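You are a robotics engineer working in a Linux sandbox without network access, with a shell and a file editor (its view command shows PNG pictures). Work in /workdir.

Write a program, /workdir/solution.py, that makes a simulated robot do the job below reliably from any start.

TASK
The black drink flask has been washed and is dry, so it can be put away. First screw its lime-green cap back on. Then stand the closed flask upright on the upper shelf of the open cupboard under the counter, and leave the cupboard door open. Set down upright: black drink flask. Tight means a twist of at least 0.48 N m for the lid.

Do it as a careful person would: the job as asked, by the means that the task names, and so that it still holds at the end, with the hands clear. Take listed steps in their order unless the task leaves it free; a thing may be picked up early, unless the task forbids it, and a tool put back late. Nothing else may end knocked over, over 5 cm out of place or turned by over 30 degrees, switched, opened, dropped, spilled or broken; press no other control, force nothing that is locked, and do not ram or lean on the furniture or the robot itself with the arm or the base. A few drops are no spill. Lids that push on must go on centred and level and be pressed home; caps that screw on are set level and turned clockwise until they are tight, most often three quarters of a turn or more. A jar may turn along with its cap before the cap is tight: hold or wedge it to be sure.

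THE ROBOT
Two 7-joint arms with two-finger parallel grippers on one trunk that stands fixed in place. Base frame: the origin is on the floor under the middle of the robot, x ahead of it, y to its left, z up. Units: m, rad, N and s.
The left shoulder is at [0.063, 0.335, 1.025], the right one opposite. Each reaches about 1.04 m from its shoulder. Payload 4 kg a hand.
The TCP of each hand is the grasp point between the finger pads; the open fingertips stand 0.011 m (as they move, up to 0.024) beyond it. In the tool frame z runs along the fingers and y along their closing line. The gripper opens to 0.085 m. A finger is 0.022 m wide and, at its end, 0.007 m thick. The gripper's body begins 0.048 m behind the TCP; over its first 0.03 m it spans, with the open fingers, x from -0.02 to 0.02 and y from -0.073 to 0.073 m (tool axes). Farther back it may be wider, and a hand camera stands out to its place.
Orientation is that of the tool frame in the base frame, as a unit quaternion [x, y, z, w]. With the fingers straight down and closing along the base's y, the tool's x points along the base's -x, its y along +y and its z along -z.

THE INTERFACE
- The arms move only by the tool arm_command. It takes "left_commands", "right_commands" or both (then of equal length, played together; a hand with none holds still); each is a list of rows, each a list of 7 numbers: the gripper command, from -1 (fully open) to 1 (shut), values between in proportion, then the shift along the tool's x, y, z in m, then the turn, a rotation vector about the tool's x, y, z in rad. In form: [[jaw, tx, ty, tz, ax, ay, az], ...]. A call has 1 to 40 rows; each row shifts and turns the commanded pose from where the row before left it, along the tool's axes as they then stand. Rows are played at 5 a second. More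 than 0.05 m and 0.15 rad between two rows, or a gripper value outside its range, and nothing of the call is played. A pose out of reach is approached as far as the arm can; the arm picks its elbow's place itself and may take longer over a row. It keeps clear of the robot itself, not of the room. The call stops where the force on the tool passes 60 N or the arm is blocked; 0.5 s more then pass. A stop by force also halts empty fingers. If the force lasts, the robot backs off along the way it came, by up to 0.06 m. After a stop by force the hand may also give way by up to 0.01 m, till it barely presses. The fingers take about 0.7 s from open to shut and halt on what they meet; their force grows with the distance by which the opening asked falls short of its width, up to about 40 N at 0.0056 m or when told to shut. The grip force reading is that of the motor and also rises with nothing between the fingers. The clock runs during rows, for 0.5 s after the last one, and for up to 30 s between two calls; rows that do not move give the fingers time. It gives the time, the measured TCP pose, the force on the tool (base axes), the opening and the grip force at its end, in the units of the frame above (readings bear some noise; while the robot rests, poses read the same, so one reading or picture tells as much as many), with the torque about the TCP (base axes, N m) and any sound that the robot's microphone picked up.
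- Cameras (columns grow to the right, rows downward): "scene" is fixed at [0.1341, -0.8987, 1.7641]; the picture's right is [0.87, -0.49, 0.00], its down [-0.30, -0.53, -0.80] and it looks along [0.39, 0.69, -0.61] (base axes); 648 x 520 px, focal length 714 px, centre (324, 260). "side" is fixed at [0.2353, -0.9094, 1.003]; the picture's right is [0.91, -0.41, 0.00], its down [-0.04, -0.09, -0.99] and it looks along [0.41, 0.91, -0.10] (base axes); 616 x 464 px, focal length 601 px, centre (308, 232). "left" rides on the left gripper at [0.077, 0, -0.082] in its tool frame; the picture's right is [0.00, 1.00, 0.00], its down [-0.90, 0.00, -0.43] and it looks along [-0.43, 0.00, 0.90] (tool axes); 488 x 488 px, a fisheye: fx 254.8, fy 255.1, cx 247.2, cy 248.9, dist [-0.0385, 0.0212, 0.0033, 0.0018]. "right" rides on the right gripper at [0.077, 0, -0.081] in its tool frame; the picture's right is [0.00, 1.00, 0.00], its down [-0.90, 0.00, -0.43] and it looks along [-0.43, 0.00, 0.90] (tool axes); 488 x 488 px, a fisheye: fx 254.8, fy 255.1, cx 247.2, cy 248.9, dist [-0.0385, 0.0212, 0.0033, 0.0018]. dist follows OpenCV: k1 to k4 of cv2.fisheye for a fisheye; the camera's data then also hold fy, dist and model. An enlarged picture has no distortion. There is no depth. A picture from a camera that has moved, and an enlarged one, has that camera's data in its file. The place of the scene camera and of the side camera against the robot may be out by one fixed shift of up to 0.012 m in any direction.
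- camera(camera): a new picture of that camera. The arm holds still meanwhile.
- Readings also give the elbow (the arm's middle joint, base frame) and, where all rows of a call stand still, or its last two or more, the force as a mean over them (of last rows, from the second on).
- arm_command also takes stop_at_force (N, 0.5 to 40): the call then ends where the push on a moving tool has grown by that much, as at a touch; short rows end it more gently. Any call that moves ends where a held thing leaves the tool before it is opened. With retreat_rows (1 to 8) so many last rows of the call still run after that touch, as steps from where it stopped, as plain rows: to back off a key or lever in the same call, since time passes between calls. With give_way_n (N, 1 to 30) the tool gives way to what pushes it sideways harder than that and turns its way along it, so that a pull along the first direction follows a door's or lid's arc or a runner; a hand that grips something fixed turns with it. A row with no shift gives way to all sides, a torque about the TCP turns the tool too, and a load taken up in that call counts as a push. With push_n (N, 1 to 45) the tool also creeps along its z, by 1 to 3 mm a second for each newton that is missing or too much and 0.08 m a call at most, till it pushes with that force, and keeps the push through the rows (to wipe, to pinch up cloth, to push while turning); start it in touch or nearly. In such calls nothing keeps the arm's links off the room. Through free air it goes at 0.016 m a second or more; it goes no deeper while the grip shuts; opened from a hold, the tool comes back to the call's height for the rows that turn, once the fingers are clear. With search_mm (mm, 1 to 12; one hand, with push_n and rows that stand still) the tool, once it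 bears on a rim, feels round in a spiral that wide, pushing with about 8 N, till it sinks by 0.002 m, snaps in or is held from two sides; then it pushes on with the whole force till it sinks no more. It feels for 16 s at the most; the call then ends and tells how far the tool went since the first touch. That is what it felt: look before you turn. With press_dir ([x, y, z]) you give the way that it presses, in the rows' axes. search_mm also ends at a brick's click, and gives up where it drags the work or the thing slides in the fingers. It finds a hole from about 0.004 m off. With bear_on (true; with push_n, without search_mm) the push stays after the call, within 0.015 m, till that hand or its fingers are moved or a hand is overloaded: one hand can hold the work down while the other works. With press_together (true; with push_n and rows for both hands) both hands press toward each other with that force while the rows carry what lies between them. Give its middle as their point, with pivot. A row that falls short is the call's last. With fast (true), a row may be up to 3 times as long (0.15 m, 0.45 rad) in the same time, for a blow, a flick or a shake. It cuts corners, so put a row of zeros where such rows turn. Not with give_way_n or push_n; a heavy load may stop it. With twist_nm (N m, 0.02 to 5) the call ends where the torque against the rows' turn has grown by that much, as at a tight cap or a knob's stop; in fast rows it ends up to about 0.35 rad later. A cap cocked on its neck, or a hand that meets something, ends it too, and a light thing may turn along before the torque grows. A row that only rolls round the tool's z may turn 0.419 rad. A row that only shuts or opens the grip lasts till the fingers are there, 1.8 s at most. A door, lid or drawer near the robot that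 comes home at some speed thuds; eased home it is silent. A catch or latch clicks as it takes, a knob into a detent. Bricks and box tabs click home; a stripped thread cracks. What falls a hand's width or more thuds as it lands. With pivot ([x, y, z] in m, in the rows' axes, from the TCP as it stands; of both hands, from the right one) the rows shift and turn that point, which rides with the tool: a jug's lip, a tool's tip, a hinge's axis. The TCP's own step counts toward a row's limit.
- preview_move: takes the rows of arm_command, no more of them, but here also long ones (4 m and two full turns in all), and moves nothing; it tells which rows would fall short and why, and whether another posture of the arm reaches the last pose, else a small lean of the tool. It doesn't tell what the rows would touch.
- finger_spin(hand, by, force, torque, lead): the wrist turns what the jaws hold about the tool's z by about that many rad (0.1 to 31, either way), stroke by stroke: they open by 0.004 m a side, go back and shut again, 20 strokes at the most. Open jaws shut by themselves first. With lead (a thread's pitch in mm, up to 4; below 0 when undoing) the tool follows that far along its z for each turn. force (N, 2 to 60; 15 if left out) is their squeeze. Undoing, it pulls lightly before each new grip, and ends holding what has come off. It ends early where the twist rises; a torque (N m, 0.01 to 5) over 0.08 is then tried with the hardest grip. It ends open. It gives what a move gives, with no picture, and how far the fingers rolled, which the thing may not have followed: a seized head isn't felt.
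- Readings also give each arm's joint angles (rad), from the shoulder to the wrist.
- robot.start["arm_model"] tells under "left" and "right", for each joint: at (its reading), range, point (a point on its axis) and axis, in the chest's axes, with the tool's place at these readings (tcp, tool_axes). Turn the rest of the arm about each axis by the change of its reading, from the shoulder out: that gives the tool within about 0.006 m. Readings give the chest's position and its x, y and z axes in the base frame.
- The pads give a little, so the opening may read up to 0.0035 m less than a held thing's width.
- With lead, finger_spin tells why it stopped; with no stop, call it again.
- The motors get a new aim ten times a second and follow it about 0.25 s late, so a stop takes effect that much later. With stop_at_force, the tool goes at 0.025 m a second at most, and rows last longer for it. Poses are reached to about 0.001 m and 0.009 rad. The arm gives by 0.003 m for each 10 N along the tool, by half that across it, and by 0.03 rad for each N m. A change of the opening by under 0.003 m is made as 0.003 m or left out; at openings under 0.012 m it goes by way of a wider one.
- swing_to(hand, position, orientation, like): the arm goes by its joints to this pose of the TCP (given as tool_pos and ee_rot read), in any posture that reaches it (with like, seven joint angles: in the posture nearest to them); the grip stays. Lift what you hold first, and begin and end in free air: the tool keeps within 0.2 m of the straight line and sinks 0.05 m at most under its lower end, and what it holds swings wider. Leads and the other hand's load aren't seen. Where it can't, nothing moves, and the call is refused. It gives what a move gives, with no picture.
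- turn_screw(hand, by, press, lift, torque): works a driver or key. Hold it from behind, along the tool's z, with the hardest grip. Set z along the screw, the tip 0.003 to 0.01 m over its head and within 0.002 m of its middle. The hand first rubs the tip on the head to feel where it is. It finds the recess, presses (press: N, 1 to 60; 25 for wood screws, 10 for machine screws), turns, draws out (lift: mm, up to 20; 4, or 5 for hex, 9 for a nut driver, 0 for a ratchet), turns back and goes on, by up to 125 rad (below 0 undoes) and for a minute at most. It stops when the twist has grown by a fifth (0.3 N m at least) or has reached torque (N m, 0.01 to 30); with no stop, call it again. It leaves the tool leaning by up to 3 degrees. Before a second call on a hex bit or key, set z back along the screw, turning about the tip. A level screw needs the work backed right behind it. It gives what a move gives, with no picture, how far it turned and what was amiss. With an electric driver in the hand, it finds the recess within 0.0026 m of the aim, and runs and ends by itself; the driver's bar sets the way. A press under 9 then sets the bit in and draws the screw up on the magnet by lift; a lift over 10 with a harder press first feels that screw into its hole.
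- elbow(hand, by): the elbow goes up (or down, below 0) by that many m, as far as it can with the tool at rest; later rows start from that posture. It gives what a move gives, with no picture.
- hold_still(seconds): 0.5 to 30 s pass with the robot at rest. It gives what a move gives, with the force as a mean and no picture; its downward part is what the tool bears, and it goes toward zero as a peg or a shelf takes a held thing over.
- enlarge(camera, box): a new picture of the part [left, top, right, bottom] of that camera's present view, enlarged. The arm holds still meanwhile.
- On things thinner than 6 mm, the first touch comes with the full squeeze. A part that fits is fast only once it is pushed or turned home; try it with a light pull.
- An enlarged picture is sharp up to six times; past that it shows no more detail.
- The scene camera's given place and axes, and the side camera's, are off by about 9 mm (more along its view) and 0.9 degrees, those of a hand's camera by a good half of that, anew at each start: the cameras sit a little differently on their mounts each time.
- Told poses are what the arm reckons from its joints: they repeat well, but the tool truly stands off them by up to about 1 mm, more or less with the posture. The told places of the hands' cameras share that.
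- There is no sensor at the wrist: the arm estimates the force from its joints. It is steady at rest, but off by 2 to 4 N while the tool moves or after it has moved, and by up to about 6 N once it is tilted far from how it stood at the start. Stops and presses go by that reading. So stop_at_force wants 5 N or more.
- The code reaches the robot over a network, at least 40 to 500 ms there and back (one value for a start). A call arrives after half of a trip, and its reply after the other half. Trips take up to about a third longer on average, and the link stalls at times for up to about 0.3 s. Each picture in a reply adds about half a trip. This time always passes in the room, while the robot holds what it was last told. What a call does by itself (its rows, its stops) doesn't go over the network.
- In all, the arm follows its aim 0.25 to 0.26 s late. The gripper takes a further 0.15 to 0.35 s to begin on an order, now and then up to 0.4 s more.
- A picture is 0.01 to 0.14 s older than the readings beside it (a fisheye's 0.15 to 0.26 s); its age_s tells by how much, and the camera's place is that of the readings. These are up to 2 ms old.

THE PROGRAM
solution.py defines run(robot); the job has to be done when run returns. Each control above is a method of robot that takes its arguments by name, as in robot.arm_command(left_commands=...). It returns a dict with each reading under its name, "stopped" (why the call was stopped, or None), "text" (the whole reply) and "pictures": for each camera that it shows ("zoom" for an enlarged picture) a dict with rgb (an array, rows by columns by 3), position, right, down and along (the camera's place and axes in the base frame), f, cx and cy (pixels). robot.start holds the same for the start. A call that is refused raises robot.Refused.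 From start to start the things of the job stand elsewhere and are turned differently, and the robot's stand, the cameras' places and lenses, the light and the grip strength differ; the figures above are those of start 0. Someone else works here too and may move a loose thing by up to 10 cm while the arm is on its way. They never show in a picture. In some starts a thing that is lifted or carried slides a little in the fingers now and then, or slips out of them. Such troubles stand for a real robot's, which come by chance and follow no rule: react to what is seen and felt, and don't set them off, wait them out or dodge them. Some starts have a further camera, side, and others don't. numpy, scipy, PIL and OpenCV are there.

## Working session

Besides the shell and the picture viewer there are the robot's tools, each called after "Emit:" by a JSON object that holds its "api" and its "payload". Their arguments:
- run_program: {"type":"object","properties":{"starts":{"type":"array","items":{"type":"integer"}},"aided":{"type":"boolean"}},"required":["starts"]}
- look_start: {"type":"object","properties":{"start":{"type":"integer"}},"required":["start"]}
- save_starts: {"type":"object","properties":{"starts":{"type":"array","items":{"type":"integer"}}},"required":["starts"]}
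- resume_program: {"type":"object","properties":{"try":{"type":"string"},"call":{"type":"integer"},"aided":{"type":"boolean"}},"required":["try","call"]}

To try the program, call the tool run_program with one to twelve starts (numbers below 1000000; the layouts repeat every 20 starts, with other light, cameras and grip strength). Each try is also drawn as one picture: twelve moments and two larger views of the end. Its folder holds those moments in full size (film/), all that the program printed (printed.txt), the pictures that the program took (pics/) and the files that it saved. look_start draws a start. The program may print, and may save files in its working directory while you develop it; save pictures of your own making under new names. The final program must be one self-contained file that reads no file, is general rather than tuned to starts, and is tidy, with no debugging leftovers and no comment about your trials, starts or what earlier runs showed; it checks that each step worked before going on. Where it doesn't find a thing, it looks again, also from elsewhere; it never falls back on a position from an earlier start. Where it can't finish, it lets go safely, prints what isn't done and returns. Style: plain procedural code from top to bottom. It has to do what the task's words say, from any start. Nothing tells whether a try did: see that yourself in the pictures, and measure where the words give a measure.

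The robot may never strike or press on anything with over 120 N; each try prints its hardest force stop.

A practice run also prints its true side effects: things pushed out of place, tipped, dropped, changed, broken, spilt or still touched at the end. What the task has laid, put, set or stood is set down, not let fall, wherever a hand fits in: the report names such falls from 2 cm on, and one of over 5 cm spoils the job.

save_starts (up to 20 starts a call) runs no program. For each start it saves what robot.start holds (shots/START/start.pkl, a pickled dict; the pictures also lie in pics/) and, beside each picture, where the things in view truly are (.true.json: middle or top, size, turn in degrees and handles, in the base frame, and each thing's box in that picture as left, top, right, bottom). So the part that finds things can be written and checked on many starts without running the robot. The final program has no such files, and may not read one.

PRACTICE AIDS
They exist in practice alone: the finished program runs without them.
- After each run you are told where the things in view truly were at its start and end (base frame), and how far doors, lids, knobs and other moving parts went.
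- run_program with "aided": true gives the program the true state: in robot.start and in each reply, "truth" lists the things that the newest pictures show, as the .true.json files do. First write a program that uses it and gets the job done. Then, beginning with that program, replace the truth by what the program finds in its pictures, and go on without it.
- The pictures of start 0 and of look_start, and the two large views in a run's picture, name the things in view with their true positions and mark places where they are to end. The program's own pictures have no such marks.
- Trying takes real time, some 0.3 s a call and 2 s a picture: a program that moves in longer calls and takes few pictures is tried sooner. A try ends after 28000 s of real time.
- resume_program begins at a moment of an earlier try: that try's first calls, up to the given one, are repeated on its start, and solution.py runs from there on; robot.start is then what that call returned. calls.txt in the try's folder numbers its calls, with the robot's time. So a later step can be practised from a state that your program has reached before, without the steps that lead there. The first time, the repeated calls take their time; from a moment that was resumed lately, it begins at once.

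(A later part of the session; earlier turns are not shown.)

```bash
cd /workdir && ls && cat src/a_head.py && cat src/b_vision.py
```

```text
__pycache__
dev
pics
runs
shots
solution.py
src
start0
view
"""Screw the lime cap onto the black flask, then stand the flask on the upper cupboard shelf.

The left hand holds the flask on the counter while the right hand seats and tightens the cap.
The right hand then takes the flask from the side and sets it on a free part of the shelf.
"""
import cv2
import numpy as np
from scipy.linalg import null_space
from scipy.ndimage import gaussian_filter, map_coordinates
from scipy.optimize import least_squares, minimize
from scipy.spatial.transform import Rotation

# Sizes of the furniture and of the things (m).
COUNTER_Z = 0.750
SHELF_Z = 0.444
RAIL_Z = 0.698
SHELF_FROM_CORNER = np.array([0.082, 0.063])
FLASK_R, BODY_H, FLASK_H, NECK_R = 0.034, 0.183, 0.233, 0.022
RING_R, RING_H, RING_UP = 0.0245, 0.003, 0.211
CAP_R, CAP_H = 0.0245, 0.0215
CAP_ON_RIM, CAP_ON_THREAD = 0.0325, 0.0175  # the cap's middle above the ring
PITCH_MM = 4.0
TORQUE = 0.68

# The robot.
SHOULDER = {"left": np.array([0.063, 0.335, 1.025]), "right": np.array([0.063, -0.335, 1.025])}
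HAND_LENGTH = 0.31
FULL_OPENING = 0.085
OPEN, SHUT = -1.0, 1.0
UP = np.array([0.0, 0.0, 1.0])

now = {}
jaws = {}
mount = {}
held = {}


class Failed(Exception):
    """A step did not work and cannot be put right."""


# ---------------------------------------------------------------- pictures

def unit(vector):
    return vector / np.linalg.norm(vector)


def heading(yaw):
    """Level unit vector at that many degrees from the base's x."""
    return np.array([np.cos(np.radians(yaw)), np.sin(np.radians(yaw)), 0.0])


def yaw_of(vector):
    return np.degrees(np.arctan2(vector[1], vector[0]))


def project(view, points):
    """Pixel (column, row) of points in the base frame."""
    c = (np.asarray(points) - view["position"]) @ view["axes"].T
    r = np.maximum(np.hypot(c[..., 0], c[..., 1]), 1e-9)
    t = np.arctan2(r, c[..., 2])
    scale = t * np.polyval(np.r_[view["dist"][::-1], 1.0], t * t) / r
    return c[..., :2] * scale[..., None] * view["f"] + view["centre"]


def rays(view, pixels):
    """Unit rays in the base frame through pixels (column, row)."""
    xy = (np.asarray(pixels, float) - view["centre"]) / view["f"]
    bent = np.maximum(np.linalg.norm(xy, axis=-1), 1e-9)
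    t = bent.copy()
    for _ in range(8):
        t = bent / np.polyval(np.r_[view["dist"][::-1], 1.0], np.minimum(t, 1.2) ** 2)
    return np.concatenate([xy * (np.sin(t) / bent)[..., None], np.cos(t)[..., None]], -1) @ view["axes"]


def sample(view, image, points):
    """Values of an image at points in the base frame; NaN where they are out of view."""
    uv = project(view, points)
    return map_coordinates(image, [uv[..., 1], uv[..., 0]], order=1, cval=np.nan)


def make_view(picture, tcp, rot, shift):
    """A hand camera's picture, white balanced, with its place corrected by the mount's shift."""
    axes = np.array([picture["right"], picture["down"], picture["along"]], float)
    view = {"position": np.asarray(picture["position"]) + shift @ axes, "axes": axes, "tcp": tcp, "rot": rot,
            "f": np.array([picture["f"], picture["fy"]]), "dist": np.asarray(picture["dist"]),
            "centre": np.array([picture["cx"], picture["cy"]]) - 0.5}
    rgb = picture["rgb"].astype(np.float32)
    high, low = rgb.max(2), rgb.min(2)
    plain = (high - low < 0.33 * high) & (high >= np.percentile(high, 65))
    view["rgb"] = rgb / np.median(rgb[plain], axis=0)
    view["grey"] = gaussian_filter(view["rgb"].mean(2), 0.6)

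    # The scene is what lies inside the lens's circle and is not behind the fingers or the palm.
    pixels = np.dstack(np.meshgrid(np.arange(rgb.shape[1]), np.arange(rgb.shape[0])))
    view["rays"] = rays(view, pixels)
    eye, d = (view["position"] - tcp) @ rot, view["rays"] @ rot
    hit = eye + d * (eye[0] / np.maximum(-d[..., 0], 1e-6))[..., None]
    hand = (hit[..., 2] < -0.035) | ((hit[..., 2] < 0.03) & (abs(hit[..., 1]) > 0.036) & (abs(hit[..., 1]) < 0.12))
    view["lens"] = np.linalg.norm(pixels - view["centre"], axis=2) < 0.57 * rgb.shape[1]
    view["scene"] = np.where(view["lens"] & ~hand, 1.0, np.nan)
    return view


def polish(score, start, step):
    """The parameters near start that give the best score, and that score."""
    simplex = start + np.vstack([np.zeros(len(start)), step * np.eye(len(start))])
    best = minimize(lambda p: -score(p[None])[0], start, method="Nelder-Mead",
                    options={"initial_simplex": simplex, "xatol": 2e-5})
    return best.x, -best.fun


def grid(*ranges):
    return np.stack(np.meshgrid(*[np.arange(*r) for r in ranges], indexing="ij"), -1).reshape(-1, len(ranges))


def mount_shift(views):
    """How far the camera sits from its told place, from the outline of the open finger pads."""
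    points, outward = [], []
    for side in (-1, 1):
        y = side * FULL_OPENING / 2
        for t in np.linspace(0, 1, 8):
            points += [[0.014 * t - 0.007, y, 0.011], [-0.011, y, 0.026 * t - 0.02]]
            outward += [[0, -0.7 * side, 0.7], [0, -side, 0]]
        for t in np.linspace(0.002, 0.005, 4):
            points.append([0.0105, y + side * t, 0.0105])
            outward.append([0, 0, 1])
    view = views[0]
    points, outward = view["tcp"] + np.array(points) @ view["rot"].T, np.array(outward) @ view["rot"].T
    brightest = np.max([np.minimum(v["grey"], 1.0) for v in views], axis=0)

    def score(shifts, width):
        moved = points - (shifts @ view["axes"])[:, None]
        step = sample(view, brightest, moved + width * outward) - sample(view, brightest, moved - width * outward)
        return np.nan_to_num(step).mean(1)

    shifts = grid((-0.02, 0.021, 0.001), (-0.02, 0.021, 0.001), (-0.034, 0.035, 0.002))
    return polish(lambda s: score(s, 0.0006), shifts[np.argmax(score(shifts, 0.0012))], 0.001)


def patches(mask):
    _, labels = cv2.connectedComponents(mask.astype(np.uint8))
    return [labels == k for k in np.flatnonzero(np.bincount(labels.ravel()) >= 12) if k > 0]


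def lime_blobs(view):
    """The lime-green patches of a picture as masks, the largest first."""
    hue, saturation, value = cv2.split(cv2.cvtColor(cv2.GaussianBlur(view["rgb"], (0, 0), 0.6), cv2.COLOR_RGB2HSV))
    chroma = saturation * value
    wide = (hue > 57) & (hue < 95) & (saturation > 0.3) & (chroma > 0.07) & view["lens"]
    sure = wide & (hue > 63.5) & (hue < 82) & (saturation > 0.45)
    wide &= chroma > 0.45 * cv2.dilate(chroma * wide, np.ones((3, 3)))
    blobs = []
    for patch in patches(wide):
        if sure[patch].mean() > 0.15:
            # What the lime parts light up around them is much paler than they are.
            blobs += patches(patch & (chroma > 0.45 * np.median(chroma[patch & sure])))
    return sorted(blobs, key=lambda blob: -blob.sum())


def fit_disc(view, blob, guess, radius, height, spread=0.05, axis=UP, lean=1e-4, lower_half=False, on_neck=False):
    """Fit the outline of a short cylinder to a patch: its middle, its axis and the misfit (m).

    spread (m) and lean (rad) say how far the middle may be from the guess and the axis from the one given.
    Of a part on the flask's neck only the near side is taken to show.
    """
    seen = view["rays"][blob]
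    ahead = unit(seen.mean(0))
    right = unit(np.cross(ahead, UP))
    angles = np.linspace(np.pi, 2 * np.pi, 17) if lower_half else np.linspace(0, 2 * np.pi, 32, endpoint=False)
    ways = np.outer(np.cos(angles), right) + np.outer(np.sin(angles), np.cross(right, ahead))
    reach = seen @ ways.T / (seen @ ahead)[:, None]
    inner = cv2.erode(view["lens"].astype(np.uint8), np.ones((5, 5)), borderValue=0)[blob] > 0
    whole = inner[reach.argmax(0)]
    turn = np.linspace(0, 2 * np.pi, 90, endpoint=False)
    circle = radius * np.c_[np.cos(turn), np.sin(turn)] @ null_space([axis]).T
    rims = np.vstack([circle - height / 2 * axis, circle + height / 2 * axis])
    if on_neck:
        rims = rims[rims @ np.cross(UP, right) < 0.1 * radius]

    def misfit(p):
        d = p[:3] + Rotation.from_rotvec(p[3:]).apply(rims) - view["position"]
        return ((d @ ways.T / (d @ ahead)[:, None]).max(0) - reach.max(0))[whole] * view["f"][0] - 0.4

    start = np.r_[guess, np.zeros(3)]
    sigma = np.r_[np.broadcast_to(spread, 3), np.broadcast_to(lean, 3)]
    p = least_squares(lambda q: np.r_[np.arcsinh(2 * misfit(q)), (q - start) / sigma], start,
                      x_scale=np.minimum(sigma, 0.01), max_nfev=60).x
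    error = np.percentile(abs(misfit(p)), 75) if whole.sum() >= 6 else np.inf
    distance = np.linalg.norm(p[:3] - view["position"])
    return p[:3], Rotation.from_rotvec(p[3:]).apply(axis), error * distance / view["f"][0]


def discs_near(view, guess, radius, height, **options):
    """Middle and axis of each lime patch that fits such a cylinder close to the guess."""
    fits = [fit_disc(view, blob, guess, radius, height, **options) for blob in lime_blobs(view)[:4]
            if unit(view["rays"][blob].mean(0)) @ unit(guess - view["position"]) > 0.7]
    return [(middle, axis) for middle, axis, error in fits if error < 0.001 and np.linalg.norm(middle - guess) < 0.05]


def find_ring(view, guess, axis=UP):
    """Middle of the lime ring under the flask's thread, seen from close by, or None."""
    fits = discs_near(view, guess, RING_R, RING_H, axis=axis, lower_half=True, on_neck=True)
    return min((middle for middle, _ in fits), key=lambda middle: middle[2], default=None)


def find_cap(view):
    """Middle and axis of the cap where it stands on a face or lies on its side on the counter, or None."""
    postures = [(CAP_H / 2, UP, 1e-4)] + [(CAP_R, heading(yaw), [1e-4, 1e-4, 1]) for yaw in (0, 45, 90, 135)]
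    for blob in lime_blobs(view)[:4]:
        ray = view["rays"][blob].mean(0)
        if ray[2] > -0.1:
            continue
        fits = []
        for height, axis, lean in postures:
            guess = view["position"] + ray * (COUNTER_Z + height - view["position"][2]) / ray[2]
            fits.append(fit_disc(view, blob, guess, CAP_R, CAP_H, [0.05, 0.05, 0.0002], axis, lean))
            if fits[0][2] < 0.0012:
                break
        middle, axis, error = min(fits, key=lambda fit: fit[2])
        if error < 0.003:
            return middle, axis
    return None


def open_side_up(view, cap):
    """Whether a cap that stands on a face shows a bright rim round a darker inside."""
    away = np.arctan2(*(cap - view["position"])[1::-1]) + np.linspace(-1.7, 1.7, 15)
    spokes = np.c_[np.cos(away), np.sin(away), 0 * away]
    face = cap + CAP_H / 2 * UP + np.arange(0.015, 0.0246, 0.0005)[:, None, None] * spokes
    lime = sample(view, view["rgb"] @ [0.5, 0.5, -1], face)
    return np.median(lime[:12].min(0) / lime[12:].max(0)) < 0.9


def flask_outline(view, image, feet, axes, heights, width):
    """For each foot and axis, how much brighter the image is just outside the flask's outline than inside."""
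    radii = np.interp(heights, [BODY_H, RING_UP - 0.002], [FLASK_R, NECK_R])[:, None] - 0.0005
    feet, axes = (a[:, None] for a in np.broadcast_arrays(feet, axes))
    toward = view["position"] - feet
    toward = toward - axes * (toward * axes).sum(2, keepdims=True)
    distance = np.maximum(np.linalg.norm(toward, axis=2, keepdims=True), 0.04)
    sine = radii / distance
    steps = []
    for side in (-1, 1):
        normal = (toward * sine + side * np.cross(axes, toward) * np.sqrt(1 - sine ** 2)) / distance
        inside, outside = (sample(view, image, feet + axes * heights[:, None] + normal * (radii + w))
                           for w in (-width, width))
        steps.append(np.clip(outside - inside, -1, 1))
    return np.nansum(steps, (0, 2)) / np.maximum(np.isfinite(steps).sum((0, 2)), len(heights) * 1.3)


def find_flask(view, near=None):
    """Foot of the flask where it stands on the counter, from its dark outline and lime neck, or None."""
    heights = np.r_[np.linspace(0.01, 0.13, 8), np.linspace(0.14, 0.175, 6), np.linspace(0.188, 0.203, 4)]
    blobs = lime_blobs(view)
    if not blobs:
        return None
    places = grid((0.5, 1.1, 0.004), (-0.6, 0.7, 0.004))
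    if near is not None:
        places = places[np.linalg.norm(places - near[:2], axis=1) < 0.15]
    toward = view["position"][:2] - places
    distance = np.maximum(np.linalg.norm(toward, axis=1), 0.05)
    front = np.c_[places + RING_R * toward / distance[:, None], np.full(len(places), COUNTER_Z + RING_UP)]
    from_lime = cv2.distanceTransform((~np.any(blobs, axis=0)).astype(np.uint8), cv2.DIST_L2, 3)
    places = places[sample(view, from_lime, front) < 3 + 0.004 * view["f"][0] / distance]
    if not len(places):
        return None

    def score(image, spots, width):
        return flask_outline(view, image * view["scene"], np.c_[spots, np.full(len(spots), COUNTER_Z)], UP, heights, width)

    shade = np.log(np.clip(view["grey"], 0.12, 0.8))
    place = places[np.argmax(score(shade, places, 0.004))]
    pixel = np.linalg.norm(place - view["position"][:2]) / view["f"][0]
    for width in (max(0.002, 1.5 * pixel), pixel):
        place, _ = polish(lambda p: score(view["grey"], p, width), place, 0.002)
    return np.r_[place, COUNTER_Z] if score(shade, place[None], 0.003 + pixel)[0] > 0.4 else None


def fit_flask(view, guess):
    """Middle of the ring and axis of a flask seen from its side and from close by, or None.

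    The lime ring gives the height; the body's outline gives the place and the lean.
    """
    ring = find_ring(view, guess)
    if ring is None:
        return None
    across = unit(np.cross(UP, view["position"] - ring))
    toward = np.cross(across, UP)
    heights = np.r_[np.arange(0.06, 0.18, 0.004), np.linspace(0.187, 0.204, 8)]
    by_pads = abs(ring[2] - RING_UP + heights - view["tcp"][2] - 0.002) < 0.019
    shade = np.sqrt(np.clip(view["grey"], 0.0, 0.7))
    lime = np.clip(view["rgb"] @ [0.5, 0.5, -1], 0.0, None)
    arc = np.linspace(-0.9, 0.9, 9)[:, None, None]

    def band(middle, axis):
        rim = RING_R * (np.cos(arc) * np.cross(across, axis) + np.sin(arc) * across)
        return np.nan_to_num(sample(view, lime, middle + rim + np.outer([-0.0014, 0, 0.0014], axis))).mean()

    def axis_of(p):
        return unit(UP + 10 * p[3] * toward + 10 * p[4] * across)

    def score(trials, width):
        middle, axis = trials[0, :3], axis_of(trials[0])
        body = flask_outline(view, shade, (middle - RING_UP * axis)[None], axis, heights[~by_pads], width)
        return body + 0.1 * band(middle, axis) / full - 20 * trials[0, 3] ** 2 - 200 * trials[0, 4] ** 2

    full = max(band(ring + up * UP, UP) for up in np.arange(-0.004, 0.0041, 0.001))
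    p = np.r_[ring, 0.0, 0.0]
    for width in (0.0025, 0.001, 0.0005):
        p, _ = polish(lambda trials: score(trials, width), p, width)
    return p[:3], axis_of(p)


def find_corner(view):
    """The counter's front right corner (x, y) from its black edge strip, or None."""
    shade = np.log(np.clip(view["grey"], 0.1, 1.0)) * view["scene"]
    xs, ys = np.arange(0.45, 0.8, 0.001), np.arange(-0.7, 0.3, 0.002)
    top = sample(view, shade, np.stack(np.broadcast_arrays(xs[:, None], ys, COUNTER_Z), -1))
    rise = np.nan_to_num(top[8:] - top[:-8])
    row = np.argmax(np.clip(rise, 0, None).sum(1))
    rows = np.arange(max(row - 12, 0), min(row + 13, len(rise)))
    step = rise[rows].max(0)
    end = np.argmin(np.cumsum(step - 0.55 * np.percentile(step, 80)))
    along = slice(end + 10, end + 200)
    if end < 10 or len(ys) - end < 100 or np.median(step[along]) < 0.6:
        return None
    weight = np.clip(rise[rows, along] - 0.7 * step[along], 1e-9, None)
    edge = np.median(xs[rows + 4] @ weight / weight.sum(0))
    return np.array([edge, ys[end]])


def find_free_spot(view, corner):
    """The place near the upper shelf's front that is farthest from whatever stands there, or None."""
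    front, wall = corner + SHELF_FROM_CORNER
    xs, ys = np.arange(front + 0.015, front + 0.25, 0.004), np.arange(wall + 0.02, wall + 0.44, 0.004)
    cells = np.stack(np.broadcast_arrays(xs[:, None], ys, SHELF_Z), -1)
    smooth = np.log(cv2.GaussianBlur(view["rgb"], (0, 0), 1.5) + 0.05)
    plan = np.dstack([sample(view, smooth[..., k], cells) for k in range(3)])
    tint = plan - plan[..., 1:2]
    coloured = ~(np.linalg.norm(tint - np.nanmedian(tint, axis=(0, 1)), axis=2) < 0.16)
    # The counter's shadow runs along the shelf, so only steps from side to side count as outlines.
    edges = abs(np.gradient(plan.mean(2), axis=1)) > 0.09
    taken = cv2.morphologyEx((coloured | edges).astype(np.uint8), cv2.MORPH_OPEN, np.ones((3, 2)))
    row = np.argmin(abs(xs - front - 0.065))
    room = np.minimum(0.004 * cv2.distanceTransform(1 - taken, cv2.DIST_L2, 5)[row], 0.125)
    room[(ys < wall + 0.095) | (ys > wall + 0.325)] = 0.0
    best = np.argmax(room - 0.05 * abs(ys - wall - 0.22))
    return cells[row, best] if room[best] > FLASK_R + 0.03 else None
```

```bash
cd /workdir && cat src/c_motion.py && cat src/d_job.py && cat dev/hook.py dev/mk.sh
```

```text
# ---------------------------------------------------------------- moving

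def sideways(yaw, pitch=0.0):
    """Tool axes with the fingers level (pitch above 0: dipped) and the camera on top; degrees."""
    return Rotation.from_euler("ZY", [yaw, pitch], degrees=True).as_matrix() @ [[0, 0, 1], [0, -1, 0], [1, 0, 0]]


def downward(yaw, tilt=0.0):
    """Tool axes with the fingers down (tilt above 0: reaching out) and the camera on the near side; degrees."""
    return sideways(yaw, 90 - tilt) * [-1, -1, 1]


SIDE_GRASP = {"left": (0.15, -10), "right": (0.13, 0)}  # height above the flask's foot, pitch
LEFT_SIDEWAYS = [-0.91, 0.54, 0.0, 1.85, 1.91, -1.64, -0.71]
RIGHT_SIDEWAYS = [0.89, 0.52, 0.0, 2.21, -1.35, -1.48, 0.39]
FLASK_LOOKOUTS = {
    "left": [([0.5, 0.42, 1.1], sideways(-55, 10)), ([0.6, 0.45, 1.1], sideways(-45, 20)),
             ([0.55, 0.15, 1.1], sideways(-60, 10))],
    "right": [([0.52, -0.15, 1.1], sideways(-25, 15)), ([0.55, -0.15, 1.1], sideways(5, 15))]}
CAP_LOOKOUTS = [([0.5, -0.17, 1.05], downward(0, 30)), ([0.55, -0.3, 1.05], downward(-10, 30)),
                ([0.62, 0.0, 1.08], downward(10, 35))]


def jaw_for(opening):
    return 1 - 2 * opening / FULL_OPENING


def pose(hand):
    return np.array(now[hand + "_tool_pos"]), Rotation.from_quat(now[hand + "_ee_rot"]).as_matrix()


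def play(robot, hand, rows, **options):
    """Play rows with one hand; gives why the call was stopped, or None."""
    rows = [[float(v) for v in row] for row in rows]
    now.update(robot.arm_command(**{hand + "_commands": rows}, **options))
    jaws[hand] = rows[-1][0]
    return now["stopped"]


def rest(robot):
    now.update(robot.hold_still(seconds=0.5))


def move(robot, hand, position, rot=None, step=0.04, **options):
    """Go in a straight line, easing in and out; gives why the call was stopped, or None."""
    start, turned = pose(hand)
    shift = np.asarray(position) - start
    turn = Rotation.from_matrix(turned.T @ (turned if rot is None else rot)).as_rotvec()
    count = int(min(np.ceil(max(np.linalg.norm(shift) / step, np.linalg.norm(turn) / 0.13, 1)), 37))
    shares = np.convolve(np.ones(count), [1, 1, 1]) / (3 * count)
    rows = []
    for share in shares:
        rows.append([jaws[hand], *(turned.T @ shift * share), *(turn * share)])
        turned = turned @ Rotation.from_rotvec(turn * share).as_matrix()
    return play(robot, hand, rows, **options)


def go(robot, hand, position, rot=None, step=0.04):
    """A move through free air that has to arrive."""
    stopped = move(robot, hand, position, rot, step)
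    if stopped or np.linalg.norm(pose(hand)[0] - position) > 0.012:
        raise Failed(f"the {hand} hand did not get to {np.round(position, 3)} ({stopped or 'out of reach'})")


def swing(robot, hand, position, rot, like):
    now.update(robot.swing_to(hand=hand, position=[float(v) for v in position],
                              orientation=Rotation.from_matrix(rot).as_quat().tolist(), like=like))
    if now["stopped"] or np.linalg.norm(pose(hand)[0] - position) > 0.02:
        raise Failed(f"the {hand} arm did not swing to {np.round(position, 3)}")


def grip(robot, hand, jaw):
    """Work the fingers and give their opening once they have settled."""
    play(robot, hand, [[jaw, 0, 0, 0, 0, 0, 0]] * 4)
    return now[hand + "_width"]


def holds(hand, radius):
    return jaws[hand] == SHUT and 2 * radius - 0.008 < now[hand + "_width"] < 2 * radius + 0.004


def look(robot, hand):
    rest(robot)
    picture = robot.camera(camera=hand)["pictures"][hand]
    return make_view(picture, *pose(hand), mount[hand])


# ---------------------------------------------------------------- handling the flask

def beside(hand, foot, yaw, back=0.0):
    """Pose of a hand that grips the flask from the side, or stands back from it."""
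    height, pitch = SIDE_GRASP[hand]
    return foot + height * UP - (back - 0.003) * sideways(yaw)[:, 2], sideways(yaw, pitch)


def yaw_of(hand):
    along = pose(hand)[1][:, 2]
    return np.degrees(np.arctan2(along[1], along[0]))


def back_off(robot, hand, distance):
    """Open the fingers and draw them straight back from the flask."""
    grip(robot, hand, OPEN)
    held.pop(hand, None)
    go(robot, hand, pose(hand)[0] - distance * sideways(yaw_of(hand))[:, 2], step=0.02)


def search_flask(robot, hand, places):
    """Look for the flask from where the hand is, then from other places."""
    for place in [None] + places:
        if place is not None:
            go(robot, hand, np.r_[pose(hand)[0][:2], 1.08])
            go(robot, hand, *place)
        foot = find_flask(look(robot, hand))
        if foot is not None:
            return foot
    raise Failed("the flask is not to be seen standing on the counter")


def take_flask(robot, hand, foot, yaw):
    """Close in on the standing flask, looking again at each step, and grip it; gives its foot."""
    stand_offs, allowed = (0.13, 0.06, 0.025, 0.0), (0.02, 0.008, 0.006, 0.004)
    grip(robot, hand, OPEN)
    stage = 0
    for _ in range(20):
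        position, rot = beside(hand, foot, yaw, stand_offs[stage])
        if pose(hand)[0][2] > position[2] + 0.1:
            go(robot, hand, np.r_[position[:2], max(pose(hand)[0][2], 1.08)], rot)
        go(robot, hand, position, rot, 0.04 if stage == 0 else 0.02)
        view = look(robot, hand)
        if stage < 2:
            seen = find_flask(view, foot)
        else:
            ring = find_ring(view, foot + RING_UP * UP)
            standing = ring is not None and abs(ring[2] - COUNTER_Z - RING_UP) < 0.005
            seen = np.r_[ring[:2], COUNTER_Z] if standing else None
        trace("take", hand, stage, seen)
        if seen is not None and np.linalg.norm(seen - foot) < allowed[stage]:
            foot, stage = seen, stage + 1
            if stage < len(stand_offs):
                continue
            grip(robot, hand, SHUT)
            view = look(robot, hand)
            ring = find_ring(view, foot + RING_UP * UP)
            if holds(hand, FLASK_R) and ring is not None:
                held[hand] = (ring - view["tcp"]) @ view["rot"]
                return np.r_[ring[:2], COUNTER_Z]
            stage -= 1
        if stage > 0:
            back_off(robot, hand, stand_offs[0] - stand_offs[stage])
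        foot = seen if seen is not None else search_flask(robot, hand, FLASK_LOOKOUTS[hand])
        stage = 0
    raise Failed("the flask could not be gripped")


def flask_slide(robot, hand):
    """How far the flask's neck has moved in the hand (base axes); infinite if it is lost."""
    view = look(robot, hand)
    expected = view["tcp"] + view["rot"] @ held[hand]
    ring = find_ring(view, expected) if holds(hand, FLASK_R) else None
    trace("slide", hand, None if ring is None else (ring - expected) * 1000)
    return np.full(3, np.inf) if ring is None else ring - expected


def sits_fast(robot, hand):
    return np.linalg.norm(flask_slide(robot, hand)) < 0.003


def lower(robot, hand, floor):
    """Lower the hand until the flask stands on the surface at that height; tells whether it touched."""
    goal = np.r_[pose(hand)[0][:2], floor + SIDE_GRASP[hand][0] - 0.008]
    return move(robot, hand, goal, step=0.005, stop_at_force=7) is not None


def regrasp(robot, hand):
    """Stand a flask that has slid on the counter and take it afresh; gives its foot."""
    if holds(hand, FLASK_R):
        lower(robot, hand, COUNTER_Z)
    back_off(robot, hand, 0.1)
    return take_flask(robot, hand, search_flask(robot, hand, FLASK_LOOKOUTS[hand]), yaw_of(hand))


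def carry_flask(robot, hand, foot, goal, yaw, lift=0.01):
    """Carry the flask low over the counter in short legs and stand it down, still held; gives its foot."""
    for _ in range(6):
        start_yaw = yaw_of(hand)
        legs = int(np.ceil(np.linalg.norm(goal - foot) / 0.08))
        for share in np.linspace(0, 1, legs + 1):
            place = foot + share * (goal - foot) + lift * UP
            stopped = move(robot, hand, *beside(hand, place, start_yaw + share * (yaw - start_yaw)), step=0.015)
            if stopped or not sits_fast(robot, hand):
                break
        else:
            lower(robot, hand, COUNTER_Z)
            slide = flask_slide(robot, hand)
            if np.linalg.norm(slide) < 0.002:
                position, rot = pose(hand)
                return np.r_[(position + rot @ held[hand] + slide)[:2], COUNTER_Z]
        foot = regrasp(robot, hand)
        if np.linalg.norm(goal - foot) < 0.008 and abs(yaw - yaw_of(hand)) < 5:
            return foot
    raise Failed("the flask keeps slipping in the fingers")


# ---------------------------------------------------------------- handling the cap

def search_cap(robot):
    """Look for the cap from where the right hand is, then from other places."""
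    for place in [None] + CAP_LOOKOUTS:
        if place is not None:
            go(robot, "right", np.r_[pose("right")[0][:2], max(pose("right")[0][2], 1.03)])
            go(robot, "right", *place)
        cap = find_cap(look(robot, "right"))
        if cap is not None:
            return cap
    raise Failed("the cap is not to be seen on the counter")


def cap_in_hand(view):
    """Middle and axis of the cap between the right hand's fingers, or None."""
    guess = view["tcp"] + 0.014 * view["rot"][:, 2]
    fits = discs_near(view, guess, CAP_R, CAP_H, lean=0.3) if holds("right", CAP_R) else []
    trace("cap in hand", *[(np.round((m - view["tcp"]) @ view["rot"] * 1000, 1), np.round(a, 2)) for m, a in fits])
    return fits[0] if fits else None


def pick_cap(robot, cap, rot):
    """Close in on the cap, looking again at each step, grip it and lift it a little; tells whether that worked."""
    grip(robot, "right", OPEN)
    grasp = 0.002 * UP - 0.013 * rot[:, 2]
    go(robot, "right", np.r_[(cap + grasp)[:2], max(pose("right")[0][2], cap[2] + 0.11)], rot)
    for above, allowed in ((0.1, 0.02), (0.03, 0.008), (0.0, 0.005)):
        go(robot, "right", cap + grasp + above * UP, rot, 0.04 if above > 0.05 else 0.02)
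        seen = find_cap(look(robot, "right"))
        trace("cap", seen)
        if seen is None or np.linalg.norm(seen - cap) > allowed:
            break
        cap = seen
    else:
        grip(robot, "right", SHUT)
        move(robot, "right", pose("right")[0] + 0.012 * UP, step=0.01)
        found = cap_in_hand(look(robot, "right"))
        if found and np.linalg.norm(found[0] - cap - 0.012 * UP) < 0.005 and found[1][2] > np.cos(0.12):
            return True
        move(robot, "right", cap + grasp, step=0.005, stop_at_force=7)
        grip(robot, "right", OPEN)
    go(robot, "right", np.r_[pose("right")[0][:2], COUNTER_Z + 0.13])
    return False


def cap_miss(robot, ring):
    """How far the held cap's middle is from the ring's, and the cap's axis; None if the cap is gone.

    Each hand's camera tells best what lies across its view, so the two are put together.
    """
    right, left = look(robot, "right"), look(robot, "left")
    found = cap_in_hand(right)
    if found is None:
        return None
    cap, axis = found
    rows, values = [0.1 * np.eye(2)], [0.1 * (cap - ring)[:2]]
    from_left = discs_near(left, cap, CAP_R, CAP_H, lean=0.1, lower_half=True)
    for view, caps in ((right, [cap]), (left, [middle for middle, _ in from_left if abs(middle[2] - cap[2]) < 0.008])):
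        neck = find_ring(view, ring)
        if caps and neck is not None and abs(neck[2] - ring[2]) < 0.008:
            across = unit(np.cross(neck - view["position"], UP))[:2]
            rows.append([across])
            values.append([across @ (caps[0] - neck)[:2]])
    miss = np.linalg.lstsq(np.vstack(rows), np.concatenate(values), rcond=None)[0]
    trace("miss", miss * 1000, (cap - ring) * 1000, len(rows))
    return np.r_[miss, cap[2] - ring[2]], axis


def seat_cap(robot, ring):
    """Bring the held cap level over the neck, let it down onto the thread and let go."""
    hover = CAP_ON_RIM + 0.007
    position, rot = pose("right")
    goal = ring + (hover + 0.006) * UP - 0.014 * rot[:, 2]
    if move(robot, "right", np.r_[position[:2], goal[2]], step=0.045) or move(robot, "right", goal, step=0.035):
        return
    for _ in range(5):
        found = cap_miss(robot, ring)
        if found is None:
            return
        miss, axis = found
        position, rot = pose("right")
        if np.linalg.norm(miss[:2]) < 0.001 and axis[2] > np.cos(0.06):
            break
        level = Rotation.from_rotvec(np.cross(axis, UP) * (axis[2] < np.cos(0.06))).as_matrix()
        move(robot, "right", ring + hover * UP + level @ (position - ring - miss), level @ rot, step=0.01)
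    position, rot = pose("right")
    seated = position - (miss[2] - CAP_ON_THREAD) * UP
    move(robot, "right", seated - 0.003 * UP, step=0.004, stop_at_force=6)
    trace("above seat", pose("right")[0][2] - seated[2])
    if pose("right")[0][2] > seated[2] + 0.006:
        play(robot, "right", [[SHUT, 0, 0, 0, 0, 0, 0]] * 5, push_n=8, search_mm=4, press_dir=(-UP @ rot).tolist())
        trace("above seat", pose("right")[0][2] - seated[2])


def cap_height(robot, ring):
    """Height of the cap's middle above the ring if it sits square on the neck, else None."""
    view = look(robot, "left")
    neck = find_ring(view, ring)
    fits = discs_near(view, ring + CAP_ON_THREAD * UP, CAP_R, CAP_H, lean=0.1, on_neck=True)
    trace("cap on", neck, *[((m - ring).round(4), a.round(2)) for m, a in fits])
    if neck is None or not fits:
        return None
    middle, axis = fits[0]
    return (middle - neck)[2] if np.linalg.norm((middle - neck)[:2]) < 0.004 and axis[2] > np.cos(0.1) else None


# ---------------------------------------------------------------- the steps of the job

def survey(robot):
    """Raise both hands, work out their cameras' places and find the counter's corner."""
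    first = {hand: make_view(robot.start["pictures"][hand], *pose(hand), np.zeros(3)) for hand in SHOULDER}
    go(robot, "right", *CAP_LOOKOUTS[0])
    swing(robot, "left", *FLASK_LOOKOUTS["left"][0], LEFT_SIDEWAYS)
    for hand in SHOULDER:
        mount[hand] = np.zeros(3)
        mount[hand], _ = mount_shift([look(robot, hand), first[hand]])
    for place in CAP_LOOKOUTS:
        go(robot, "right", *place)
        corner = find_corner(look(robot, "right"))
        if corner is not None:
            return corner
    raise Failed("the counter's edge is not to be seen")


def put_cap_on(robot, corner):
    """Stand the flask beside the cap and set the cap on its neck; gives the flask's foot."""
    foot = take_flask(robot, "left", search_flask(robot, "left", FLASK_LOOKOUTS["left"][1:]), -55)
    for _ in range(8):
        cap = search_cap(robot)
        spot = np.array([corner[0] + 0.085, cap[1] + 0.135, COUNTER_Z])
        trace("cap", cap, "spot", spot)
        if np.linalg.norm(spot - foot) > 0.015:
            foot = carry_flask(robot, "left", foot, spot, -70, lift_past(cap, foot, spot))
        bearing = np.degrees(np.arctan2(*(foot - SHOULDER["right"])[1::-1]))
        if not pick_cap(robot, cap, downward(bearing - 15, 35)):
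            continue
        ring = foot + RING_UP * UP
        seat_cap(robot, ring)
        grip(robot, "right", OPEN)
        position, rot = pose("right")
        go(robot, "right", position + 0.03 * UP - 0.03 * rot[:, 2])
        height = cap_height(robot, ring)
        if height is not None and height < CAP_ON_THREAD + 0.003:
            return foot
    raise Failed("the cap could not be set on the flask")


def lift_past(cap, start, goal):
    """How high to lift the flask on its way so that it clears the cap."""
    gap = np.linalg.norm((np.linspace(start, goal, 30) - cap)[:, :2], axis=1).min()
    return 0.01 if gap > 0.075 else cap[2] * 2 - COUNTER_Z * 2 + 0.015


def tighten_cap(robot, corner, foot):
    """Bring the flask where the right hand can reach straight down, and screw the cap tight."""
    spot = np.array([min(corner[0] + 0.09, 0.705), -0.22, COUNTER_Z])
    go(robot, "right", np.r_[pose("right")[0][:2], 1.05])
    go(robot, "right", spot + [-0.08, 0, 0.32], downward(0, 15))
    foot = carry_flask(robot, "left", foot, spot, -75)
    ring = foot + RING_UP * UP
    height = cap_height(robot, ring)
    if height is None:
        raise Failed("the cap did not stay on the flask")
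    go(robot, "right", ring + (height + 0.035) * UP, downward(0))
    go(robot, "right", ring + (height + 0.012) * UP, step=0.01)
    for _ in range(5):
        now.update(robot.finger_spin(hand="right", by=12, force=20, torque=TORQUE, lead=PITCH_MM))
        trace({k: v for k, v in now.items() if "roll" in k or "stroke" in k}, now["stopped"])
        if "torque asked" in (now["stopped"] or "") and abs(now["fingers rolled"]) < 0.15:
            break
    else:
        raise Failed("the cap does not get tight")
    grip(robot, "right", OPEN)
    go(robot, "right", ring + 0.06 * UP, step=0.02)
    height = cap_height(robot, ring)
    if height is None or height > CAP_ON_THREAD - 0.0015:
        raise Failed("the cap is not screwed down")
    return foot


def choose_spot(robot, corner):
    """Look into the cupboard with the empty right hand; gives a free place on the upper shelf."""
    for aside, yaw in ((0.29, -15), (0.34, -20), (0.24, -10)):
        outside = corner + [-0.07, aside]
        go(robot, "right", np.r_[outside, pose("right")[0][2]], sideways(-25, 15))
        go(robot, "right", np.r_[outside, 0.58], sideways(yaw, 20))
        spot = find_free_spot(look(robot, "right"), corner)
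        if spot is not None:
            go(robot, "right", np.r_[outside, 0.88], sideways(-25, 0))
            return spot
    raise Failed("no free place is to be seen on the shelf")


def put_away(robot, corner, foot):
    """Take the closed flask with the right hand and stand it on the upper shelf."""
    go(robot, "right", [0.52, -0.2, 1.12])
    back_off(robot, "left", 0.1)
    go(robot, "left", *FLASK_LOOKOUTS["left"][0])
    swing(robot, "right", [0.52, -0.2, 1.1], sideways(-25), RIGHT_SIDEWAYS)
    spot = choose_spot(robot, corner)
    yaw = np.interp(spot[1] - corner[1], [0.16, 0.39], [-20, 0])
    trace("spot", spot, yaw)
    foot = take_flask(robot, "right", foot, -25)
    brink = np.array([corner[0] + 0.05, foot[1], COUNTER_Z + 0.01])
    outside = np.array([corner[0] - 0.055, spot[1], SHELF_Z + 0.009])
    door = np.array([corner[0] + 0.025, spot[1], SHELF_Z + 0.009])
    for _ in range(5):
        move(robot, "right", *beside("right", foot + 0.01 * UP, -25), step=0.01)
        if not sits_fast(robot, "right"):
            foot = regrasp(robot, "right")
            continue
        go(robot, "right", *beside("right", np.r_[outside[0], brink[1:]], -25), step=0.03)
        go(robot, "right", *beside("right", outside, -25))
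        go(robot, "right", *beside("right", door, yaw), step=0.03)
        slide = flask_slide(robot, "right")
        if move(robot, "right", *beside("right", spot + 0.009 * UP - slide, yaw), step=0.005, stop_at_force=8):
            raise Failed("blocked")
        flask_slide(robot, "right")
        lower(robot, "right", SHELF_Z)
        flask_slide(robot, "right")
        back_off(robot, "right", 0.06)
        ring = find_ring(look(robot, "right"), spot + RING_UP * UP)
        trace("ring on the shelf", ring)
        go(robot, "right", beside("right", outside, -25)[0], sideways(-25))
        return


def run(robot):
    now.update(robot.start)
    jaws.update(left=OPEN, right=OPEN)
    try:
        corner = survey(robot)
        trace("corner", corner)
        foot = put_cap_on(robot, corner)
        foot = tighten_cap(robot, corner, foot)
        put_away(robot, corner, foot)
    except (Failed, robot.Refused) as why:
        print("Not done:", why)


# ---- development only
import pickle as _pk
_run = run
class _Spy:
    def __init__(s, r): s.r = r; s.start = r.start; s.Refused = r.Refused; s.n = 0; s.P = []; s.log = open('log.txt', 'w')
    def __getattr__(s, name):
        def call(**k):
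            s.n += 1
            try: o = getattr(s.r, name)(**k)
            except s.Refused as e:
                s.log.write(f'{s.n} {name} REFUSED {e}\n'); raise
            if name in ('camera', 'enlarge'):
                h = k['camera']; p = dict(list(o['pictures'].values())[0]); p['hand'] = h; p['n'] = s.n; p['now'] = {a: b for a, b in now.items() if a not in ('pictures', 'arm_model')}
                if h in mount: p['tcp'], p['rot'] = pose(h); p['mount'] = mount[h].copy()
                p['truth'] = o.get('truth'); s.P.append(p); s.log.write(f'{s.n} {name} {h} pic{len(s.P)-1}\n')
            elif name == 'preview_move': s.log.write(f'{s.n} preview {o["text"]}\n')
            else:
                h = k.get('hand') or ('left' if 'left_commands' in k else 'right' if 'right_commands' in k else s.__dict__.get('h', 'right')); s.h = h
                extra = [l for l in o['text'].split('\n') if not l.startswith(('t:', 'left_', 'right_', 'chest', 'left joints', 'right joints'))]
                s.log.write(f"{s.n} {name[:5]} {h[0]} t={o['t']} p={o[h+'_tool_pos']} w={o[h+'_width']} g={o[h+'_gripper_force']} F={o[h+'_wrist_force']} T={o[h+'_wrist_torque']} q={np.round(o[h+'_joint angles'],2).tolist()} { {a:b for a,b in k.items() if not a.endswith('commands') and a not in ('hand','position','orientation','like','seconds')} or ''} {extra or ''}\n")
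            s.log.flush()
            return o
        return call
def run(robot):
    s = _Spy(robot)
    def trace(*a):
        s.log.write('   # ' + ' '.join(str(np.round(x, 4).tolist()) if isinstance(x, (np.ndarray, float, np.floating)) else str(x) for x in a) + '\n')
    globals()['trace'] = trace
    try: _run(s)
    finally:
        for p in s.P: p['png'] = cv2.imencode('.png', p.pop('rgb'))[1]
        _pk.dump(s.P, open('P.pkl', 'wb'))
cd /workdir; cat src/a_head.py src/b_vision.py src/c_motion.py ${1:-src/d_job.py} dev/hook.py > solution.py; python3 -m py_compile solution.py
```

```bash
cd /workdir && ls dev runs && cat dev/k3.py dev/ev.py dev/tr.sh dev/pics.py dev/env.py dev/lg.py
```

```text
dev:
ba.pkl
ba.py
base.py
cam.py
env.py
ev.py
f1.py
fcal.py
hook.py
k2.py
k3.py
kin.py
lg.py
lime.py
mk.sh
mont.py
o1.py
o2.py
pics.py
t1.py
t2.py
t3.py
t4.py
t5.py
tr.py
tr.sh
v1.py
v2.py
x1.py
x2.py
x3.py
x4.py

runs:
002_start13
003_start13
004_start0
004_start1
004_start2
004_start3
004_start4
004_start5
004_start6
004_start7
004_start8
004_start9
005_start13
006_start1
006_start13
006_start2
006_start3
006_start4
006_start5
007_start1
008_start1
009_start1
010_start1
011_start1
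012_start1
013_start1
014_start1
015_start13
015_start3
015_start4
015_start5
015_start7
015_start8
import sys; sys.path.insert(0,'/workdir/dev')
from kin import *
np.set_printoptions(precision=2,suppress=True,linewidth=150)
def ik0(h,pos,rot,q0,j3=0):
    lo,hi=np.array(M[h]['range']).T
    def f(q):
        p,r,_=fk(h,q)
        return np.r_[(p-pos)*3,R.from_matrix(r@rot.T).as_rotvec(),0.1*(q[2]-j3)]
    s=least_squares(f,np.clip(q0,lo+.06,hi-.06),bounds=(lo+.02,hi-.02))
    p,r,pts=fk(h,s.x)
    return s.x,np.linalg.norm(p-pos),R.from_matrix(r@rot.T).magnitude(),pts
L=[-0.5,0.8,0,1.9,1.2,-1.5,-0.3]; Rr=[0.8,1,0,2,-1,-1.5,-0.3]; Rd=[0.3,1,0,1,0,1,2.3]
def show(items):
    for h,pos,rot,q0 in items:
        q,e,er,pts=ik0(h,np.array(pos),rot,np.array(q0,float)); print(h,pos,q,'err %.3f %.3f'%(e,er),'elb',pts[3],'wr',pts[5],'%.3f'%np.linalg.norm(pts[5]-pts[1]))
# notable events only
import sys,re,glob,numpy as np
for d in sorted(sum([glob.glob(f'/workdir/runs/{t}') or glob.glob(f'/workdir/runs/{t}*') for t in sys.argv[1:]],[])):
    o=[]; n=0; takes=0; pic=''
    for l in open(d+'/log.txt'):
        m=re.match(r'(\d+) ',l)
        if m: n=int(m.group(1))
        m=re.search(r'pic(\d+)',l)
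        if m: pic=m.group(1)
        s=l.strip(); t=f'{n}/p{pic}:'
        if s.startswith('# slide'):
            if 'None' in s: o.append(t+'slide '+s.split()[2][0]+' None')
            else:
                v=np.array(eval(s[s.index('['):]))
                if np.linalg.norm(v)>2: o.append(t+'slide '+s.split()[2][0]+str(np.round(v).astype(int).tolist()).replace(' ',''))
        elif s.startswith('# above seat'):
            if float(s.split()[-1])>0.003: o.append(t+'above %.1f'%(float(s.split()[-1])*1000))
        elif s.startswith('# cap in hand'):
            v=re.findall(r'-?\d+\.\d*',s)
            if not v: o.append(t+'cap gone')
            else:
                v=np.array(v[:6],float)
                if abs(v[0]-1.5)>2.5 or abs(v[2]-14)>2.5 or np.hypot(*v[3:5])>0.06: o.append(t+'cap '+str(v[[0,2,3,4]].tolist()).replace(' ',''))
        elif s.startswith('# {'): o.append('spin'+re.search(r'rolled\': (-?[\d.]+)',s).group(1)+('' if 'torque asked' in s else '('+s[s.index('}')+2:][:50]+')'))
        elif s.startswith('#') and ('None' in s or s.startswith('# !')): o.append(t+re.sub(r'array|\s+(?=[\d\-\]])','',s[2:])[:90])
        elif 'REFUSED' in s: o.append(t+s[:150])
        elif 'stopped in' in s and 'as much as was asked' not in s: o.append(t+re.search(r'stopped in row \d+ \((.*?);',s).group(1)[:70])
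    print(d.split('/')[-1],'|',' | '.join(o),'||',open(d+'/printed.txt').read().strip()[-200:])
# usage: tr.sh RUNTAG [from-pattern] : trace lines and stops of a run
d=$(ls -d /workdir/runs/$1 2>/dev/null || ls -d /workdir/runs/$1* | tail -1)
grep -E '#|stopped|REFUSED' $d/log.txt | sed -E 's/ T=\[[^]]*\]//; s/ q=\[[^]]*\]//; s/; the commanded.*//; s/array//g; s/, /,/g; s/^ +//' | awk -v p="$2" 'p==""||$0~p{f=1} f' | cut -c1-${3:-200}
import sys,glob,pickle,cv2,numpy as np
def loadP(tag):
    d=sorted(glob.glob(f'/workdir/runs/{tag}') or glob.glob(f'/workdir/runs/{tag}*'))[-1]; P=pickle.load(open(d+'/P.pkl','rb'))
    for p in P: p['rgb']=cv2.imdecode(p['png'],1)
    return P
if __name__=='__main__':
    ims=[]
    for a in sys.argv[1:]:
        tag,idx=a.split(':'); P=loadP(tag)
        for i in (range(len(P)) if idx=='all' else map(int,idx.split(','))):
            im=cv2.resize(P[i]['rgb'],(488,488))[:400].copy(); cv2.putText(im,f'{tag}:{i%len(P)}',(3,16),0,0.55,(255,255,0),1); ims.append(im)
    k=min(4,len(ims)) if len(ims)!=6 else 3
    while len(ims)%k: ims.append(ims[0]*0)
    cv2.imwrite('/workdir/view/a.png',np.vstack([np.hstack(ims[i:i+k]) for i in range(0,len(ims),k)])[...,::-1])
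import pickle, json, time, glob, sys
sys.path.insert(0,'/workdir/dev')
from pics import loadP
exec(open('/workdir/src/a_head.py').read()+open('/workdir/src/b_vision.py').read()+open('/workdir/src/c_motion.py').read())
np.set_printoptions(precision=4,suppress=True,linewidth=160)
def V(p): return make_view(p,p['tcp'],p['rot'],p['mount'])
import sys,re,glob
d=sorted(glob.glob(f'/workdir/runs/{sys.argv[1]}') or glob.glob(f'/workdir/runs/{sys.argv[1]}*'))[-1]
a=int(sys.argv[2]) if len(sys.argv)>2 else 0; b=int(sys.argv[3]) if len(sys.argv)>3 else 9999
n=0
for l in open(d+'/log.txt'):
    m=re.match(r'(\d+) ',l)
    if m: n=int(m.group(1))
    if not a<=n<=b or ' hold_' in l and 'H' not in sys.argv: continue
    if 'Q' not in sys.argv: l=re.sub(r' q=\[.*?\]','',l)
    if 'T' not in sys.argv: l=re.sub(r' T=\[.*?\]','',l)
    print(l.rstrip().replace(', ',','))
```

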